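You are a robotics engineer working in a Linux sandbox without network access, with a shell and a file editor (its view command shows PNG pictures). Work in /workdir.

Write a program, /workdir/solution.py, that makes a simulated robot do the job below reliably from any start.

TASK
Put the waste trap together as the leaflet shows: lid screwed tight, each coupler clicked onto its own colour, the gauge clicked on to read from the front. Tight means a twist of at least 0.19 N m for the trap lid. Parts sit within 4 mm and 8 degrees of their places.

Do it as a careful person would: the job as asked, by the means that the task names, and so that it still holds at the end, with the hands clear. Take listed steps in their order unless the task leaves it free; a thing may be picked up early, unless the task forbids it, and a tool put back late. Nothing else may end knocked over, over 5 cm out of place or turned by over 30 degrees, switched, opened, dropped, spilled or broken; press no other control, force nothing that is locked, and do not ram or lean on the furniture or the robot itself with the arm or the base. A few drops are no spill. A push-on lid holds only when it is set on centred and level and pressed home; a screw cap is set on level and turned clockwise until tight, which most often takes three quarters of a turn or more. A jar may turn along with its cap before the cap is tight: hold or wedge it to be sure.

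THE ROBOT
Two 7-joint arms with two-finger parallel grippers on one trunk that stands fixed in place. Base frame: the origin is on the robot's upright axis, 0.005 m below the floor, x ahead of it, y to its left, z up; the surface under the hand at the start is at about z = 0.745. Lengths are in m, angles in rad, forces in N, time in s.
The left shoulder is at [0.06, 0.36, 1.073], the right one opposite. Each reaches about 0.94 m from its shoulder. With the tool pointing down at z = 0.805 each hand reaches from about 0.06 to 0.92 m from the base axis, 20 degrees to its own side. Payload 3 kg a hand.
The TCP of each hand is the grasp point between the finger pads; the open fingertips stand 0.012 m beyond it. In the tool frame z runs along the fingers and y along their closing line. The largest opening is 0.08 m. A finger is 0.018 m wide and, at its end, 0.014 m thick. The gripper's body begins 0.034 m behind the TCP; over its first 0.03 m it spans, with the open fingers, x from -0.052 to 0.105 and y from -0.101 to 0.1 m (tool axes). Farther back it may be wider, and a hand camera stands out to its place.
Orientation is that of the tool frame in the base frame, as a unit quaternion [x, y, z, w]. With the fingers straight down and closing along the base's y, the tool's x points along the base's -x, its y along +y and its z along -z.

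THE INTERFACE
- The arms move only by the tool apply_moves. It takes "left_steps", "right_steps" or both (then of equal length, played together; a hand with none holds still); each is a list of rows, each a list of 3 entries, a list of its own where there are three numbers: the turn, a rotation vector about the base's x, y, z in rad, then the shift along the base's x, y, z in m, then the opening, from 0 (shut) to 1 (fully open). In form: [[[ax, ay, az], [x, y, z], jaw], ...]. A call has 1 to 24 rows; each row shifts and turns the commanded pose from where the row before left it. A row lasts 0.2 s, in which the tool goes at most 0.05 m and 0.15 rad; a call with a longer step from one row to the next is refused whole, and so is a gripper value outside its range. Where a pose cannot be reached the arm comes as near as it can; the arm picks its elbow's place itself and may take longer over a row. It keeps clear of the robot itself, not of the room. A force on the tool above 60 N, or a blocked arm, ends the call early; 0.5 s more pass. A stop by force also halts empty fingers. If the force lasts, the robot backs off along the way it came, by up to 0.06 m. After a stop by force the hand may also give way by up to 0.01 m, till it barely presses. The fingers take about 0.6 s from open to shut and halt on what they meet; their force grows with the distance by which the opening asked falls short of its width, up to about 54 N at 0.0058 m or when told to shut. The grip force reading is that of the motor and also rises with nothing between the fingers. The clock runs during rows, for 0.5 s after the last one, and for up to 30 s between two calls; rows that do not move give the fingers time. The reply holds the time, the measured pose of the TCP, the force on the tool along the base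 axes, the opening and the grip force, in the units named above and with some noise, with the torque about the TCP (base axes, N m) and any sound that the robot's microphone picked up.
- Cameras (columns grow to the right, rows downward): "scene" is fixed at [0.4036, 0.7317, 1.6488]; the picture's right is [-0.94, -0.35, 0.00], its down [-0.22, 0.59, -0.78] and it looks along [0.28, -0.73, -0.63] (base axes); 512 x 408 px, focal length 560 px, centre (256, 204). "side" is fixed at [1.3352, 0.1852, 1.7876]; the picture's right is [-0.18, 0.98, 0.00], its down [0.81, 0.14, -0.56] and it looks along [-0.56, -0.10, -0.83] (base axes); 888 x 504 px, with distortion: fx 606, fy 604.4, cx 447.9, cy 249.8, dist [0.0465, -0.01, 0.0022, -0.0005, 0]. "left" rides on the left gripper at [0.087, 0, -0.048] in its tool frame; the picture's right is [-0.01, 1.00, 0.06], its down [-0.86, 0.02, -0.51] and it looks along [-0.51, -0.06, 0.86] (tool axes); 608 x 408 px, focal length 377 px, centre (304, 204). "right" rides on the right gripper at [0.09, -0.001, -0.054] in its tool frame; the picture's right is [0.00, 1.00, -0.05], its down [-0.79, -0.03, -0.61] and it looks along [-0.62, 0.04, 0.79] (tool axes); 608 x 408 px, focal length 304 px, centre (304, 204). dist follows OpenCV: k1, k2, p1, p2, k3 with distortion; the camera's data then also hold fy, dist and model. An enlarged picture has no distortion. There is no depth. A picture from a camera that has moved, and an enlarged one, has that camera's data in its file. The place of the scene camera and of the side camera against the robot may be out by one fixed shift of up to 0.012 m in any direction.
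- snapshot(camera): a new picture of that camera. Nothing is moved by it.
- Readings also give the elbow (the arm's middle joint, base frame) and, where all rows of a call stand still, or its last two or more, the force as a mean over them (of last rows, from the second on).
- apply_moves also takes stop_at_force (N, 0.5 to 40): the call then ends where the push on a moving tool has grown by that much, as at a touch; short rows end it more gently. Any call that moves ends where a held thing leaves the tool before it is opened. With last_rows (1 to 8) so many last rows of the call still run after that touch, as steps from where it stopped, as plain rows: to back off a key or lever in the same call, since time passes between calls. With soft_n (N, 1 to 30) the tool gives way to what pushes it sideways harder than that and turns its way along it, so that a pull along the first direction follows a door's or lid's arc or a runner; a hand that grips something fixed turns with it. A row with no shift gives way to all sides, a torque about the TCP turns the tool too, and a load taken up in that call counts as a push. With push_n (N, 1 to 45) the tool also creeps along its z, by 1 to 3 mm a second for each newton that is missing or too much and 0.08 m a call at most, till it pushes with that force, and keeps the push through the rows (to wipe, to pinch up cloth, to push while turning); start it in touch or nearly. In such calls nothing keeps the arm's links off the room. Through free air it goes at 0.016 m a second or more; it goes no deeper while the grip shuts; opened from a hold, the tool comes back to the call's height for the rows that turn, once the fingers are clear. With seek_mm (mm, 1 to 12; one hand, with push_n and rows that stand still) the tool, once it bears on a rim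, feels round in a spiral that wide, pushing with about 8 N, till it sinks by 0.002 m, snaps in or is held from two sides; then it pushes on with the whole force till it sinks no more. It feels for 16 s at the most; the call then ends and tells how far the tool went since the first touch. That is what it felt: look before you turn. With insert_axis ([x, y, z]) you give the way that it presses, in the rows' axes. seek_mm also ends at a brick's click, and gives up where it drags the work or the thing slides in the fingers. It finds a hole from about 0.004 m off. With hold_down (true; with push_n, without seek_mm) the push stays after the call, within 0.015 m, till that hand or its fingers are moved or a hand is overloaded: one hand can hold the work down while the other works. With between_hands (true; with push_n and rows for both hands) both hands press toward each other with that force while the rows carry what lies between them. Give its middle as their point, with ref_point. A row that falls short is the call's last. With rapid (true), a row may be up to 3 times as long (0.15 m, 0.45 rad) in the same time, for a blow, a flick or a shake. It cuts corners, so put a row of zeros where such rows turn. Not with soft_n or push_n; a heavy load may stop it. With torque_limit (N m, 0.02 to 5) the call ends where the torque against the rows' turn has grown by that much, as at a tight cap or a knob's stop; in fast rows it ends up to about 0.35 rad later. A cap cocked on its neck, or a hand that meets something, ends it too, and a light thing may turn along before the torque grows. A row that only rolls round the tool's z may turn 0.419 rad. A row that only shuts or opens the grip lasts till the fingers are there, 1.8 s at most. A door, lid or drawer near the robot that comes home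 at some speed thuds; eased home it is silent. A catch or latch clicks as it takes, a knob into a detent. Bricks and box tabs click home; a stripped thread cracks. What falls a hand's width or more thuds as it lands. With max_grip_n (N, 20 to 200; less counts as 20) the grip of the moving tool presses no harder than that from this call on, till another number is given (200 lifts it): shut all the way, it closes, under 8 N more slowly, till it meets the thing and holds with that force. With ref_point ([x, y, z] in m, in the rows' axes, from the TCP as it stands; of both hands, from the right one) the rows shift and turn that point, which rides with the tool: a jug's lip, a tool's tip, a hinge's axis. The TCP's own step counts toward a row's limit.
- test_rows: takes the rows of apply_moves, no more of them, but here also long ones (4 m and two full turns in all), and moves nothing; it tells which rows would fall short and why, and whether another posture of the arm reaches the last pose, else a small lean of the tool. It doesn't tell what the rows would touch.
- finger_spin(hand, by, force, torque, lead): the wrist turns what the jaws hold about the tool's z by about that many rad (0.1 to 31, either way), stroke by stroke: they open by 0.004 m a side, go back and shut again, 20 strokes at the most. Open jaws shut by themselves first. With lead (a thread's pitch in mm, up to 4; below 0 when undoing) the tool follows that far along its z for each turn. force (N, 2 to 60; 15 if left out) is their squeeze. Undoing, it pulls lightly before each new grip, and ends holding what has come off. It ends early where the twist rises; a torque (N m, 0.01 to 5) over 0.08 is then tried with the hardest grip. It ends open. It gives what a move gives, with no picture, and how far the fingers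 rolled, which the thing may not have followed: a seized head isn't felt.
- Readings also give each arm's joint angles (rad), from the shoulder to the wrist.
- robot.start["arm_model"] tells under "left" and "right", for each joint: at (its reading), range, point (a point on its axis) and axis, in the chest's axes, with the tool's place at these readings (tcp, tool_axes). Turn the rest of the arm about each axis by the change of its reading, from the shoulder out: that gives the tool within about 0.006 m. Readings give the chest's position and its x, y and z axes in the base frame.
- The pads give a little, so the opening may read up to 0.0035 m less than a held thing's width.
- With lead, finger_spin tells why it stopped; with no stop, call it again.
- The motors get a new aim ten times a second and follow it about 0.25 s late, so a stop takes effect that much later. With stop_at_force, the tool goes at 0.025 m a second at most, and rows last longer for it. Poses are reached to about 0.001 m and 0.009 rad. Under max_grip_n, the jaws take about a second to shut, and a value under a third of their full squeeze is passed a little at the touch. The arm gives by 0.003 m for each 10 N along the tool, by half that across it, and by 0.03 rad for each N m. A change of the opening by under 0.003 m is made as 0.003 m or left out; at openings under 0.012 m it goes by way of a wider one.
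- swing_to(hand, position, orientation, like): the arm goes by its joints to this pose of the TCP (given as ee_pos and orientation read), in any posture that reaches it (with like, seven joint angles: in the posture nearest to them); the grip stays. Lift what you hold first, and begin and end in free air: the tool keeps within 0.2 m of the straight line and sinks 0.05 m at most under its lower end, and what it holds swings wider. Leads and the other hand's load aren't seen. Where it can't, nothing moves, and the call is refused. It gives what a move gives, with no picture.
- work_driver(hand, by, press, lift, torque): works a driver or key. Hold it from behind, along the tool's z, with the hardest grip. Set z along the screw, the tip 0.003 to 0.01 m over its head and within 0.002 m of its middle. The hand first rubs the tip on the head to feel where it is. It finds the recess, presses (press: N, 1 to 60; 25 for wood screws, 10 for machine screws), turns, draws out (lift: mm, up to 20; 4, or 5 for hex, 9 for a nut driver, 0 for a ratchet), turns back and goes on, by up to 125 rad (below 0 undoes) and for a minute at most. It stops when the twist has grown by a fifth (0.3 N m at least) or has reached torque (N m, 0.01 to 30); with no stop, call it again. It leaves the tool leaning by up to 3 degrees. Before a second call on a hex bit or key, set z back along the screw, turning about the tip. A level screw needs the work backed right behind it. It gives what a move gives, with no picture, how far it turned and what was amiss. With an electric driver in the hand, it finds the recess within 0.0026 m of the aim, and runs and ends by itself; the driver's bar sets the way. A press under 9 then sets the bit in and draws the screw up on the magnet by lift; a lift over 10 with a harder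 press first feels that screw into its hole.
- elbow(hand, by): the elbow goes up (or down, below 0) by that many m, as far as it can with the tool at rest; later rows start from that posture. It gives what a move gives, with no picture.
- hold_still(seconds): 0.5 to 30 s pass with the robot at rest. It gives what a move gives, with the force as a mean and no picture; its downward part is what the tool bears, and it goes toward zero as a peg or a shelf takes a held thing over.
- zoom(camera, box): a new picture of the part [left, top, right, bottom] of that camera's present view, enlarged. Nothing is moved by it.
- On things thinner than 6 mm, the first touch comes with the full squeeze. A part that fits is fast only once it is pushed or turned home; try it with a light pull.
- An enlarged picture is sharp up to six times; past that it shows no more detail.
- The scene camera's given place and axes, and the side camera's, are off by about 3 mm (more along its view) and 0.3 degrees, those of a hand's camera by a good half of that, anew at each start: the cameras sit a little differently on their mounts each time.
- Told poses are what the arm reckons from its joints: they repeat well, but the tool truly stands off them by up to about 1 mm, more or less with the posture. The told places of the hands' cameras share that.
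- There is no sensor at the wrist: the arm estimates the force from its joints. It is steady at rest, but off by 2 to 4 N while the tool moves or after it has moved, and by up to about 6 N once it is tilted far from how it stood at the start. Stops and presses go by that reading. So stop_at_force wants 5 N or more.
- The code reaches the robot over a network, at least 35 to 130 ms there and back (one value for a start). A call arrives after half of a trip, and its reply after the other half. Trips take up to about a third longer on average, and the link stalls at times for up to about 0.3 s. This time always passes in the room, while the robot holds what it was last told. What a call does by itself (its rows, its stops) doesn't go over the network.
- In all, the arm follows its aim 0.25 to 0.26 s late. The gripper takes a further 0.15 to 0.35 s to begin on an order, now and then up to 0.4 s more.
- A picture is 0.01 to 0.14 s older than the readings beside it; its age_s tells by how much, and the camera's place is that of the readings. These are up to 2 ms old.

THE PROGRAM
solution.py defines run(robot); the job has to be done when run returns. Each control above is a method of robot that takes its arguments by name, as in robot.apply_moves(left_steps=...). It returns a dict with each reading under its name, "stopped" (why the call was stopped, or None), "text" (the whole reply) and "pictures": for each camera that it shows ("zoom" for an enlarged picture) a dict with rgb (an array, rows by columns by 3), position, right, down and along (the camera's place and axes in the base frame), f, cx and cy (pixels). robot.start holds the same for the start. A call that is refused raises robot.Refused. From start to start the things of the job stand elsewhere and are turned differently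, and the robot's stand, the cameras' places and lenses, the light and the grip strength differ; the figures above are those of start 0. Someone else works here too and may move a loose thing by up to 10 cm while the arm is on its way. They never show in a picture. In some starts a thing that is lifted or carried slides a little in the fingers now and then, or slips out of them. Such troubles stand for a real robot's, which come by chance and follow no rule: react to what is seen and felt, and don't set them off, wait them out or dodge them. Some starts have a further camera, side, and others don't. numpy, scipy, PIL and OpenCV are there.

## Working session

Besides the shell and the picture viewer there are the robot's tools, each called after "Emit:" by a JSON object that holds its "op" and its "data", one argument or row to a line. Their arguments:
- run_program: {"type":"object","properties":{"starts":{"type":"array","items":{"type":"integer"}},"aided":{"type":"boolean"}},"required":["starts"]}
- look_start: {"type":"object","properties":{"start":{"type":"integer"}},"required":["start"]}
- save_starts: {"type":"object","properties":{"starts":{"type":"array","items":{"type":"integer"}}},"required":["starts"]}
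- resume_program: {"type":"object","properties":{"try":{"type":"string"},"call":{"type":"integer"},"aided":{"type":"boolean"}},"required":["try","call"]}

Start 0 reads:
time_s: 0.0
left_ee_pos: [0.4397, 0.5383, 1.0914]
left_orientation: [0.0, 1.0, 0.0, -0.001]
left_contact_force: [0.0, 0.0, 0.0]
left_moment: [0.0, 0.0, 0.0]
left_width: 0.0799
left_gripper_force: 0.3
left_joint angles: [-0.438, -0.405, -0.002, 2.438, 0.0, 1.11, -0.438]
left_elbow: [0.0159, 0.3399, 1.3961]
right_ee_pos: [0.5534, -0.4107, 1.0578]
right_orientation: [0.001, 1.0, 0.0, 0.0]
right_contact_force: [0.0, 0.0, 0.0]
right_moment: [0.0, 0.0, 0.0]
right_width: 0.0799
right_gripper_force: 0.2
right_joint angles: [-0.115, -0.138, 0.014, 2.264, 0.002, 1.016, -0.103]
right_elbow: [0.098, -0.3629, 1.397]
chest position: [-0.0001, -0.0, 1.073]
chest axes: [[1.0, -0.0005, 0.0], [0.0005, 1.0, 0.0], [0.0, 0.0, 1.0]]
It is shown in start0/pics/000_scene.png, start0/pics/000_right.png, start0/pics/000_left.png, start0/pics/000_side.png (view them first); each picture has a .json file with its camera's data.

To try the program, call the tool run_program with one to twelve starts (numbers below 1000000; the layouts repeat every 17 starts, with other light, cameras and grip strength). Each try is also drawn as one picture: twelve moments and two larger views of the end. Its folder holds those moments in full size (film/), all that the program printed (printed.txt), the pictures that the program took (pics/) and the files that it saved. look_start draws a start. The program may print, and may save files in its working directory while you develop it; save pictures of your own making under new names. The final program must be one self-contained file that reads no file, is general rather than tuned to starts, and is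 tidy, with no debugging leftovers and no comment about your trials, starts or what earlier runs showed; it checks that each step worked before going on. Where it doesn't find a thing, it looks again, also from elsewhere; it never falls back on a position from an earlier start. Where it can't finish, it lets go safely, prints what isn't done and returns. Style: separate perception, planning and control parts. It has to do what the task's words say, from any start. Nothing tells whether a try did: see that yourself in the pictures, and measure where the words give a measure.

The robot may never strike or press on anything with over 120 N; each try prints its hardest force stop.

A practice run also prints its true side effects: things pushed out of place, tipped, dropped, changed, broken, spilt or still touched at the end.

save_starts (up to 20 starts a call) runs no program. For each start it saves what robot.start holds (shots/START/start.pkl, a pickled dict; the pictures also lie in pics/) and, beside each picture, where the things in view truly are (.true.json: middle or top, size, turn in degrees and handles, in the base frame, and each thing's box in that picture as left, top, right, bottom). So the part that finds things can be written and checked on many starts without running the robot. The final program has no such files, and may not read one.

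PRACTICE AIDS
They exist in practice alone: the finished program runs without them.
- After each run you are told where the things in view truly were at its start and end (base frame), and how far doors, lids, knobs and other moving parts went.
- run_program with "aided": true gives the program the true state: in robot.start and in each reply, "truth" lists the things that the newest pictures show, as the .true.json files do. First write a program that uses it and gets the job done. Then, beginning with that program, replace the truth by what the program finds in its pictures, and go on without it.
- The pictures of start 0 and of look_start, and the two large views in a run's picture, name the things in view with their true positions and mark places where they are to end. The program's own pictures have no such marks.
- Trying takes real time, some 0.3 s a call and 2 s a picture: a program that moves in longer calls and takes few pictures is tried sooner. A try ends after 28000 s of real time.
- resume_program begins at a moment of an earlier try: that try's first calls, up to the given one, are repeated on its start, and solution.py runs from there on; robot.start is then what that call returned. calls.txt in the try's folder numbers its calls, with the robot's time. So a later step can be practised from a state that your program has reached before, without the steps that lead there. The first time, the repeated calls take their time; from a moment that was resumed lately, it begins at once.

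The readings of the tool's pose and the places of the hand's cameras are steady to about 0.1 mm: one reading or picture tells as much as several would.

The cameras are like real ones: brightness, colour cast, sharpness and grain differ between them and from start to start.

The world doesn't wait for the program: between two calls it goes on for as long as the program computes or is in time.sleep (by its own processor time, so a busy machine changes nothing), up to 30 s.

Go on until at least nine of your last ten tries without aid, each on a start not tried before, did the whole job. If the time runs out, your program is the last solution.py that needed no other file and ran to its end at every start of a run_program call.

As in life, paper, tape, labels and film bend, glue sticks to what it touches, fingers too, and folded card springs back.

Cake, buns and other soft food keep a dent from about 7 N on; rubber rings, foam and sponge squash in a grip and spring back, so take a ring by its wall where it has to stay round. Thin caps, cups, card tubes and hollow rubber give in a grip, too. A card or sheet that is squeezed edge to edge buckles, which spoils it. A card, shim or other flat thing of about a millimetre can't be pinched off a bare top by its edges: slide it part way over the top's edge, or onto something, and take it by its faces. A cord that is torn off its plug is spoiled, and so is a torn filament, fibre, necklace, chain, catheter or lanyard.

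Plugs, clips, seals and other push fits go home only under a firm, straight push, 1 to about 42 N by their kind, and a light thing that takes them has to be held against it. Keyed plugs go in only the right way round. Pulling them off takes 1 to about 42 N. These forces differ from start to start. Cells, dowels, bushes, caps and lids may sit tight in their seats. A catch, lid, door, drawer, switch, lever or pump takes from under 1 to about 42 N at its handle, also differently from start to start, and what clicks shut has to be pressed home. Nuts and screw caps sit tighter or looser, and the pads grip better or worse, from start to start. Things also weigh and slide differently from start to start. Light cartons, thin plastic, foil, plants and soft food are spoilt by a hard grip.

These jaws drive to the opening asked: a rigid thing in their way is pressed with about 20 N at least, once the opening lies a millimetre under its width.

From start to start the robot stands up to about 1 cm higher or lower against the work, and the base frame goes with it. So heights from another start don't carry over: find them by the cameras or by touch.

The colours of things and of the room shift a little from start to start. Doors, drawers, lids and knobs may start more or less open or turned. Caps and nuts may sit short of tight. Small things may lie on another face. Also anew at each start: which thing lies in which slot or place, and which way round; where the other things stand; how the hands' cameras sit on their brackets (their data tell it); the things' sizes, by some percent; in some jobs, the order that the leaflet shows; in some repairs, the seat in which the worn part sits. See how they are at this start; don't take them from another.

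```bash
cd /workdir; ls -laR . | head -50; cat start0/pics/*.json; nproc; free -g; python3 -c "import cv2, scipy, numpy; print(cv2.__version__, scipy.__version__, numpy.__version__)"
```

```text
.:
total 16
drwxr-xr-x  4 agent agent 4096 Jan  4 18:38 .
drwxr-xr-x 22 root  root  4096 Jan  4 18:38 ..
drwxr-xr-x  2 agent agent 4096 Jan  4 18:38 pics
drwxr-xr-x  3 agent agent 4096 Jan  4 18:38 start0

./pics:
total 8
drwxr-xr-x 2 agent agent 4096 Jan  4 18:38 .
drwxr-xr-x 4 agent agent 4096 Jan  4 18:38 ..

./start0:
total 12
drwxr-xr-x 3 agent agent 4096 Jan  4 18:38 .
drwxr-xr-x 4 agent agent 4096 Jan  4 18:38 ..
drwxr-xr-x 2 agent agent 4096 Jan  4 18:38 pics

./start0/pics:
total 1732
drwxr-xr-x 2 agent agent   4096 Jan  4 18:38 .
drwxr-xr-x 3 agent agent   4096 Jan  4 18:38 ..
-rw-r--r-- 1 agent agent    197 Jan  1  1970 000_left.json
-rw-r--r-- 1 agent agent 370341 Jan  1  1970 000_left.png
-rw-r--r-- 1 agent agent    196 Jan  1  1970 000_right.json
-rw-r--r-- 1 agent agent 383071 Jan  1  1970 000_right.png
-rw-r--r-- 1 agent agent    199 Jan  1  1970 000_scene.json
-rw-r--r-- 1 agent agent 352926 Jan  1  1970 000_scene.png
-rw-r--r-- 1 agent agent    273 Jan  1  1970 000_side.json
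-rw-r--r-- 1 agent agent 631913 Jan  1  1970 000_side.png
{"position": [0.3534, 0.5383, 1.1407], "right": [0.0082, 0.9982, -0.0589], "down": [0.8637, 0.0226, 0.5035], "along": [0.5039, -0.055, -0.862], "f": 377.2, "cx": 304.0, "cy": 204.0, "age_s": 0.041}{"position": [0.4649, -0.4115, 1.1109], "right": [0.0027, 0.9986, 0.054], "down": [0.7885, -0.0353, 0.614], "along": [0.6151, 0.0409, -0.7875], "f": 303.9, "cx": 304.0, "cy": 204.0, "age_s": 0.03}{"position": [0.4036, 0.7317, 1.6488], "right": [-0.9357, -0.3529, 0.0], "down": [-0.2207, 0.5851, -0.7804], "along": [0.2754, -0.7302, -0.6253], "f": 560.5, "cx": 256.0, "cy": 204.0, "age_s": 0.103}{"position": [1.3352, 0.1852, 1.7876], "right": [-0.1757, 0.9844, 0.0], "down": [0.8124, 0.145, -0.5648], "along": [-0.556, -0.0993, -0.8252], "f": 606.0, "cx": 447.9, "cy": 249.8, "fy": 604.4, "dist": [0.0465, -0.01, 0.0022, -0.0005, 0], "model": "radial", "age_s": 0.108}2
               total        used        free      shared  buff/cache   available
Mem:               3           0           3           0           0           3
Swap:              0           0           0
4.12.0 1.16.1 2.3.5
```

View /workdir/start0/pics/000_scene.png

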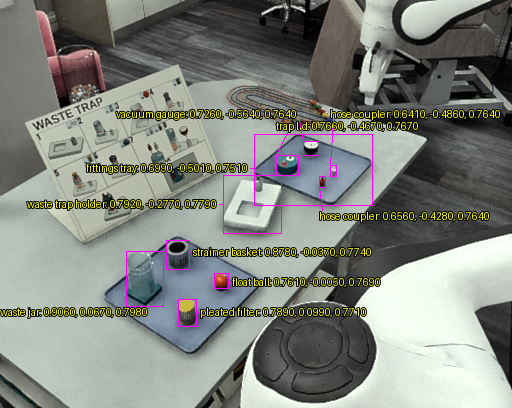

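View /workdir/start0/pics/000_right.png

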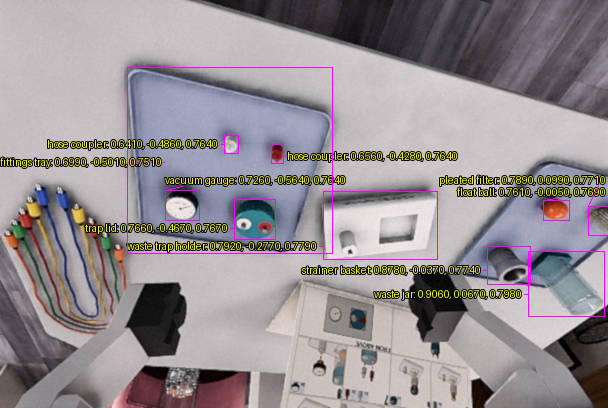

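View /workdir/start0/pics/000_left.png

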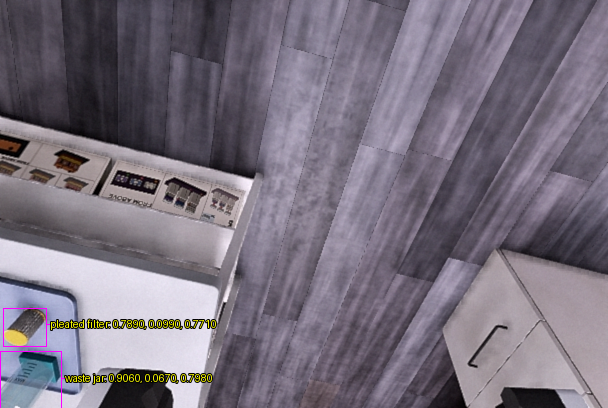

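View /workdir/start0/pics/000_side.png

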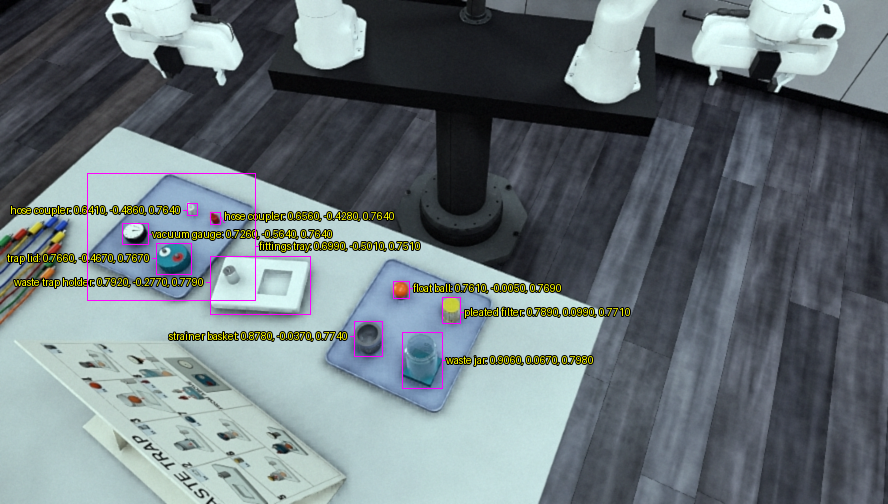

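Emit:
{"op": "save_starts", "data": {
  "starts": [0,1,2,3,4,5,6,7,8,9,10,11,12,13,14,15,16]
}}

```text
shots/0: start.pkl, pics/000_scene.true.json, pics/000_right.true.json, pics/000_left.true.json, pics/000_side.true.json
shots/1: start.pkl, pics/000_scene.true.json, pics/000_right.true.json, pics/000_left.true.json, pics/000_side.true.json
shots/2: start.pkl, pics/000_scene.true.json, pics/000_right.true.json, pics/000_left.true.json, pics/000_side.true.json
shots/3: start.pkl, pics/000_scene.true.json, pics/000_right.true.json, pics/000_left.true.json, pics/000_side.true.json
shots/4: start.pkl, pics/000_scene.true.json, pics/000_right.true.json, pics/000_left.true.json, pics/000_side.true.json
shots/5: start.pkl, pics/000_scene.true.json, pics/000_right.true.json, pics/000_left.true.json, pics/000_side.true.json
shots/6: start.pkl, pics/000_scene.true.json, pics/000_right.true.json, pics/000_left.true.json, pics/000_side.true.json
shots/7: start.pkl, pics/000_scene.true.json, pics/000_right.true.json, pics/000_left.true.json, pics/000_side.true.json
shots/8: start.pkl, pics/000_scene.true.json, pics/000_right.true.json, pics/000_left.true.json, pics/000_side.true.json
shots/9: start.pkl, pics/000_scene.true.json, pics/000_right.true.json, pics/000_left.true.json, pics/000_side.true.json
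shots/10: start.pkl, pics/000_scene.true.json, pics/000_right.true.json, pics/000_left.true.json, pics/000_side.true.json
shots/11: start.pkl, pics/000_scene.true.json, pics/000_right.true.json, pics/000_left.true.json, pics/000_side.true.json
shots/12: start.pkl, pics/000_scene.true.json, pics/000_right.true.json, pics/000_left.true.json, pics/000_side.true.json
shots/13: start.pkl, pics/000_scene.true.json, pics/000_right.true.json, pics/000_left.true.json, pics/000_side.true.json
shots/14: start.pkl, pics/000_scene.true.json, pics/000_right.true.json, pics/000_left.true.json, pics/000_side.true.json
shots/15: start.pkl, pics/000_scene.true.json, pics/000_right.true.json, pics/000_left.true.json, pics/000_side.true.json
shots/16: start.pkl, pics/000_scene.true.json, pics/000_right.true.json, pics/000_left.true.json, pics/000_side.true.json
```

```bash
cd /workdir; cat > solution.py <<'EOF'
import numpy as np
from PIL import Image
def run(robot):
    print(robot.start.keys())
    print(robot.start['text'])
    print(robot.start['arm_model'])
    print([m for m in dir(robot)])
    for i,b in enumerate([[20,60,230,250],[25,95,115,175],[85,75,175,155],[130,60,220,140],[45,140,135,220],[130,125,220,205],[70,170,160,250]]):
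        r=robot.zoom(camera='scene',box=b)
        print(r['text'])
EOF
```

```text
(no output)
```

Emit:
{"op": "run_program", "data": {
  "starts": [0],
  "aided": true
}}

```text
start 0: the program ran to its end; ended at 1 s after 7 calls; force stops 0; side effects: none; picture: runs/002_start0/film.png
truly, at the start (base frame, m): waste trap holder middle [0.792, -0.277, 0.779], turned -84.0 degrees; waste jar middle [0.906, 0.067, 0.798], turned -102.0 degrees; float ball middle [0.761, -0.005, 0.769], turned -105.0 degrees; strainer basket middle [0.878, -0.037, 0.774], turned -105.0 degrees; pleated filter middle [0.789, 0.099, 0.771], turned -105.0 degrees; trap lid middle [0.766, -0.467, 0.767], turned -105.0 degrees; hose coupler middle [0.656, -0.428, 0.764], turned -105.0 degrees; hose coupler middle [0.641, -0.486, 0.764], turned -105.0 degrees; vacuum gauge middle [0.726, -0.564, 0.764], turned -105.0 degrees; fittings tray middle [0.699, -0.501, 0.751], turned -105.0 degrees
truly, at the end (base frame, m): waste trap holder middle [0.792, -0.277, 0.779], turned -84.0 degrees; waste jar middle [0.906, 0.067, 0.798], turned -102.0 degrees; float ball middle [0.761, -0.005, 0.769], turned -105.0 degrees; strainer basket middle [0.878, -0.037, 0.774], turned -105.0 degrees; pleated filter middle [0.789, 0.099, 0.771], turned -105.0 degrees; trap lid middle [0.766, -0.467, 0.767], turned -105.0 degrees; hose coupler middle [0.656, -0.428, 0.764], turned -105.0 degrees; hose coupler middle [0.641, -0.486, 0.764], turned -105.0 degrees; vacuum gauge middle [0.726, -0.564, 0.764], turned -105.0 degrees; fittings tray middle [0.699, -0.501, 0.751], turned -105.0 degrees
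position: [-0.0001, -0.0, 1.073]
chest axes: [[1.0, -0.0005, 0.0], [0.0005, 1.0, 0.0], [0.0, 0.0, 1.0]]
{'left': {'at': [-0.43738, -0.40492, -0.00192, 2.4377, -0.00052, 1.11038, -0.43773], 'range': [[-2.86234, 2.86234], [-1.72788, 1.72788], [-2.86234, 2.86234], [0.10472, 3.03687], [-2.86234, 2.86234], [-0.57596, 3.12414], [-3.64774, 2.07694]], 'point': [[0.06, 0.36, 0.0], [0.06, 0.36, 0.0], [-0.0528, 0.3073, 0.2904], [0.0158, 0.3395, 0.3229], [0.3603, 0.5012, 0.2257], [0.3603, 0.5012, 0.2257], [0.4398, 0.5385, 0.1185]], 'axis': [[0.0, 0.0, -1.0], [-0.4235, 0.9059, 0.0], [0.3569, 0.1669, -0.9191], [-0.4252, 0.9051, -0.0008], [-0.8104, -0.3803, 0.4457], [-0.4249, 0.9052, -0.0002], [0.0012, 0.0008, 1.0]], 'slides': [False, False, False, False, False, False, False], 'tcp': [0.4397, 0.5385, 0.0185], 'tool_axes': [[-1.0, -0.0011, 0.0012], [-0.0011, 1.0, -0.0008], [-0.0012, -0.0008, -1.0]]}, 'right': {'at': [-0.11606, -0.13701, 0.01361, 2.26369, 0.00209, 1.01508, -0.10315], 'range': [[-2.86234, 2.86234], [-1.72788, 1.72788], [-2.86234, 2.86234], [0.10472, 3.03687], [-2.86234, 2.86234], [-0.57596, 3.12414], [-3.64774, 2.07694]], 'point': [[0.06, -0.36, 0.0], [0.06, -0.36, 0.0], [0.0171, -0.355, 0.313], [0.0984, -0.3634, 0.3243], [0.4662, -0.4015, 0.1918], [0.4662, -0.4015, 0.1918], [0.5537, -0.4106, 0.0848]], 'axis': [[0.0, 0.0, 1.0], [0.1157, 0.9933, 0.0], [-0.1357, 0.0158, 0.9906], [0.1024, 0.9947, -0.0018], [0.8449, -0.088, -0.5276], [0.1035, 0.9946, -0.0001], [-0.0001, -0.0001, -1.0]], 'slides': [False, False, False, False, False, False, False], 'tcp': [0.5537, -0.4106, -0.0152], 'tool_axes': [[-1.0, 0.0004, 0.0001], [0.0004, 1.0, -0.0001], [-0.0001, -0.0001, -1.0]]}}
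['Refused', '__class__', '__copy__', '__deepcopy__', '__delattr__', '__dict__', '__dir__', '__doc__', '__eq__', '__firstlineno__', '__format__', '__ge__', '__getattr__', '__getattribute__', '__getstate__', '__gt__', '__hash__', '__init__', '__init_subclass__', '__le__', '__lt__', '__module__', '__ne__', '__new__', '__reduce__', '__reduce_ex__', '__repr__', '__setattr__', '__sizeof__', '__static_attributes__', '__str__', '__subclasshook__', '__weakref__', '_answer', '_n', 'start']
2.15 times; it has an f, cx and cy of its own
5.10 times; it has an f, cx and cy of its own
5.10 times; it has an f, cx and cy of its own
5.10 times; it has an f, cx and cy of its own
5.10 times; it has an f, cx and cy of its own
5.10 times; it has an f, cx and cy of its own
5.10 times; it has an f, cx and cy of its own
```

```bash
cd /workdir; ls -R runs | head -50; cat runs/002_start0/printed.txt | head -30 | cut -c1-1500; cat shots/0/pics/000_scene.true.json; ls shots/*/pics | head -40
```

```text
runs:
002_start0

runs/002_start0:
calls.txt
film
film.png
pics
printed.txt
solution.py

runs/002_start0/film:
00_0s.png
01_0s.png
02_0s.png
03_0s.png
04_0s.png
05_0s.png
06_1s.png
07_1s.png
08_1s.png
09_1s.png
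10_1s.png
11_1s.png

runs/002_start0/pics:
000_left.json
000_left.png
000_right.json
000_right.png
000_scene.json
000_scene.png
000_side.json
000_side.png
001_zoom.json
001_zoom.png
002_zoom.json
002_zoom.png
003_zoom.json
003_zoom.png
004_zoom.json
004_zoom.png
005_zoom.json
005_zoom.png
006_zoom.json
006_zoom.png
007_zoom.json
007_zoom.png
dict_keys(['stopped', 'text', 'time_s', 'left_ee_pos', 'left_orientation', 'left_contact_force', 'left_moment', 'left_width', 'left_gripper_force', 'left_joint angles', 'left_elbow', 'right_ee_pos', 'right_orientation', 'right_contact_force', 'right_moment', 'right_width', 'right_gripper_force', 'right_joint angles', 'right_elbow', 'chest position', 'chest axes', 'truth', 'pictures', 'arm_model'])
time_s: 0.0
left_ee_pos: [0.4397, 0.5383, 1.0914]
left_orientation: [0.0, 1.0, 0.0, -0.001]
left_contact_force: [0.0, 0.0, 0.0]
left_moment: [0.0, 0.0, 0.0]
left_width: 0.0799
left_gripper_force: 0.3
left_joint angles: [-0.438, -0.405, -0.002, 2.438, 0.0, 1.11, -0.438]
left_elbow: [0.0159, 0.3399, 1.3961]
right_ee_pos: [0.5534, -0.4107, 1.0578]
right_orientation: [0.001, 1.0, 0.0, 0.0]
right_contact_force: [0.0, 0.0, 0.0]
right_moment: [0.0, 0.0, 0.0]
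right_width: 0.0799
right_gripper_force: 0.2
right_joint angles: [-0.115, -0.138, 0.014, 2.264, 0.002, 1.016, -0.103]
right_elbow: [0.098, -0.3629, 1.397]
chest position: [-0.0001, -0.0, 1.073]
chest axes: [[1.0, -0.0005, 0.0], [0.0005, 1.0, 0.0], [0.0, 0.0, 1.0]]
{'left': {'at': [-0.43738, -0.40492, -0.00192, 2.4377, -0.00052, 1.11038, -0.43773], 'range': [[-2.86234, 2.86234], [-1.72788, 1.72788], [-2.86234, 2.86234], [0.10472, 3.03687], [-2.86234, 2.86234], [-0.57596, 3.12414], [-3.64774, 2.07694]], 'point': [[0.06, 0.36, 0.0], [0.06, 0.36, 0.0], [-0.0528, 0.3073, 0.2904], [0.0158, 0.3395, 0.3229], [0.3603, 0.5012, 0.2257], [0.3603, 0.5012, 0.2257], [0.4398, 0.5385, 0.1185]], 'axis': [[0.0, 0.0, -1.0], [-0.4235, 0.9059, 0.0], [0.3569, 0.1669, -0.9191], [-0.4252, 0.9051, -0.0008], [-0.8104, -0.3803, 0.4457], [-0.4249, 0.9052, -0.0002], [0.0012, 0.0008, 1.0]], 'slides': [False, False, False, False, False, False, False], 'tcp': [0.4397, 0.5385, 0.0185], 'tool_axes': [[-1.0, -0.0011, 0.0012], [-0.0011, 1.0, -0.0008], [-0.0012, -0.0008, -1.0]]}, 'right': {'at': [-0.11606, -0.13701, 0.01361, 2.26369, 0.00209, 1.01508, -0.10315], 'range': [[-2.86234, 2.86234], [-1.72788, 1.72788], [-2.86234, 2.86234], [0.10472, 3.03687], [-2.86234, 2.86234], [-0.57596, 3.12414], [-3.64774, 2.07694]], 'point': [[0.06, -0.36, 0.0], [0.06, -0.36, 0.0], [0.0171, -0.355, 0.313], [0.0984, -0.3634, 0.3243], [0.4662, -0.4015, 0.1918], [0.4662, -0.4015, 0.1918], [0.5537, -0.4106, 0.0848]], 'axis': [[0.0, 0.0, 1.0], [0.1157, 0.9933, 0.0], [-0.1357, 0.0158, 0.9906], [0.1024, 0.9947, -0.0018], [0.8449, -0.088, -0.5276], [0.1035, 0.9946, -0.0001], [-0.0001, -0.0001, -1.0]], 'slides': [False, False, False, False, False, False, False], 'tcp': [0.5537, -0.4106, -0.0152], '
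['Refused', '__class__', '__copy__', '__deepcopy__', '__delattr__', '__dict__', '__dir__', '__doc__', '__eq__', '__firstlineno__', '__format__', '__ge__', '__getattr__', '__getattribute__', '__getstate__', '__gt__', '__hash__', '__init__', '__init_subclass__', '__le__', '__lt__', '__module__', '__ne__', '__new__', '__reduce__', '__reduce_ex__', '__repr__', '__setattr__', '__sizeof__', '__static_attributes__', '__str__', '__subclasshook__', '__weakref__', '_answer', '_n', 'start']
2.15 times; it has an f, cx and cy of its own
5.10 times; it has an f, cx and cy of its own
5.10 times; it has an f, cx and cy of its own
5.10 times; it has an f, cx and cy of its own
5.10 times; it has an f, cx and cy of its own
5.10 times; it has an f, cx and cy of its own
5.10 times; it has an f, cx and cy of its own
{"time_s": 0.0, "things": [{"name": "waste trap holder", "centre": [0.792, -0.277, 0.779], "size": [0.167, 0.108, 0.068], "yaw": -84.0, "tilt": 0, "foot_top_z": [0.745, 0.813], "box": [223, 175, 281, 233]}, {"name": "waste jar", "centre": [0.906, 0.067, 0.798], "size": [0.055, 0.055, 0.098], "yaw": -102.0, "tilt": 0, "foot_top_z": [0.749, 0.847], "box": [126, 251, 163, 306]}, {"name": "float ball", "centre": [0.761, -0.005, 0.769], "size": [0.031, 0.031, 0.031], "yaw": -105.0, "tilt": 0, "foot_top_z": [0.753, 0.784], "box": [214, 273, 228, 288]}, {"name": "strainer basket", "centre": [0.878, -0.037, 0.774], "size": [0.049, 0.049, 0.049], "yaw": -105.0, "tilt": 0, "foot_top_z": [0.749, 0.798], "box": [166, 240, 189, 269]}, {"name": "pleated filter", "centre": [0.789, 0.099, 0.771], "size": [0.033, 0.033, 0.044], "yaw": -105.0, "tilt": 0, "foot_top_z": [0.749, 0.793], "box": [178, 299, 196, 326]}, {"name": "trap lid", "centre": [0.766, -0.467, 0.767], "size": [0.059, 0.059, 0.035],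 "yaw": -105.0, "tilt": 0, "foot_top_z": [0.749, 0.784], "box": [276, 155, 298, 175]}, {"name": "hose coupler", "centre": [0.656, -0.428, 0.764], "size": [0.016, 0.016, 0.03], "yaw": -105.0, "tilt": 0, "foot_top_z": [0.749, 0.779], "box": [319, 176, 325, 187]}, {"name": "hose coupler", "centre": [0.641, -0.486, 0.764], "size": [0.016, 0.016, 0.03], "yaw": -105.0, "tilt": 0, "foot_top_z": [0.749, 0.779], "box": [330, 165, 336, 176]}, {"name": "vacuum gauge", "centre": [0.726, -0.564, 0.764], "size": [0.042, 0.042, 0.03], "yaw": -105.0, "tilt": 0, "foot_top_z": [0.749, 0.779], "box": [303, 141, 319, 155]}, {"name": "fittings tray", "centre": [0.699, -0.501, 0.751], "size": [0.236, 0.251, 0.012], "yaw": -105.0, "tilt": 0, "foot_top_z": [0.745, 0.757], "box": [254, 134, 372, 205]}]}shots/0/pics:
000_left.json
000_left.png
000_left.true.json
000_right.json
000_right.png
000_right.true.json
000_scene.json
000_scene.png
000_scene.true.json
000_side.json
000_side.png
000_side.true.json

shots/1/pics:
000_left.json
000_left.png
000_left.true.json
000_right.json
000_right.png
000_right.true.json
000_scene.json
000_scene.png
000_scene.true.json
000_side.json
000_side.png
000_side.true.json

shots/10/pics:
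000_left.json
000_left.png
000_left.true.json
000_right.json
000_right.png
000_right.true.json
000_scene.json
000_scene.png
000_scene.true.json
000_side.json
000_side.png
```

View /workdir/runs/002_start0/pics/001_zoom.png

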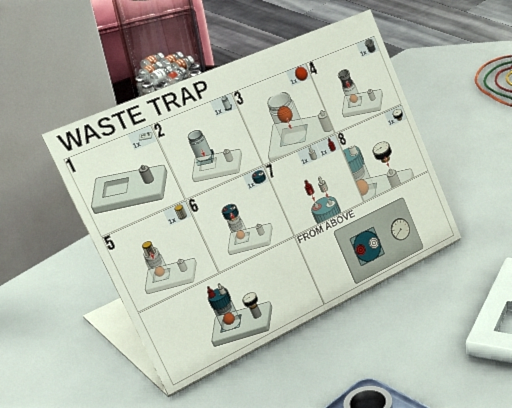

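```bash
cd /workdir; mkdir -p tools tmp; cat > tools/mont.py <<'EOF'
import sys, numpy as np
from PIL import Image, ImageDraw
def mont(files,out,cols=3,scale=1.0,labels=None):
    ims=[Image.open(f).convert('RGB') if isinstance(f,str) else Image.fromarray(f) for f in files]
    ims=[i.resize((int(i.width*scale),int(i.height*scale)),Image.LANCZOS) for i in ims]
    w=max(i.width for i in ims);h=max(i.height for i in ims)
    rows=(len(ims)+cols-1)//cols
    M=Image.new('RGB',(w*cols,h*rows))
    d=ImageDraw.Draw(M)
    for k,i in enumerate(ims):
        M.paste(i,((k%cols)*w,(k//cols)*h))
        t=labels[k] if labels else (files[k][-34:] if isinstance(files[k],str) else str(k))
        d.text(((k%cols)*w+2,(k//cols)*h+2),t,fill=(255,0,255))
    M.save(out)
if __name__=='__main__':
    mont(sys.argv[4:],sys.argv[1],int(sys.argv[2]),float(sys.argv[3]))
EOF
python3 tools/mont.py tmp/a.png 3 1 runs/002_start0/pics/00[2-7]_zoom.png
python3 tools/mont.py tmp/b.png 3 1 $(for i in 1 2 3 4 5 6 7 8 9; do echo shots/$i/pics/000_scene.png; done)
python3 tools/mont.py tmp/c.png 3 1 $(for i in 10 11 12 13 14 15 16; do echo shots/$i/pics/000_scene.png; done)
```

```text
(no output)
```

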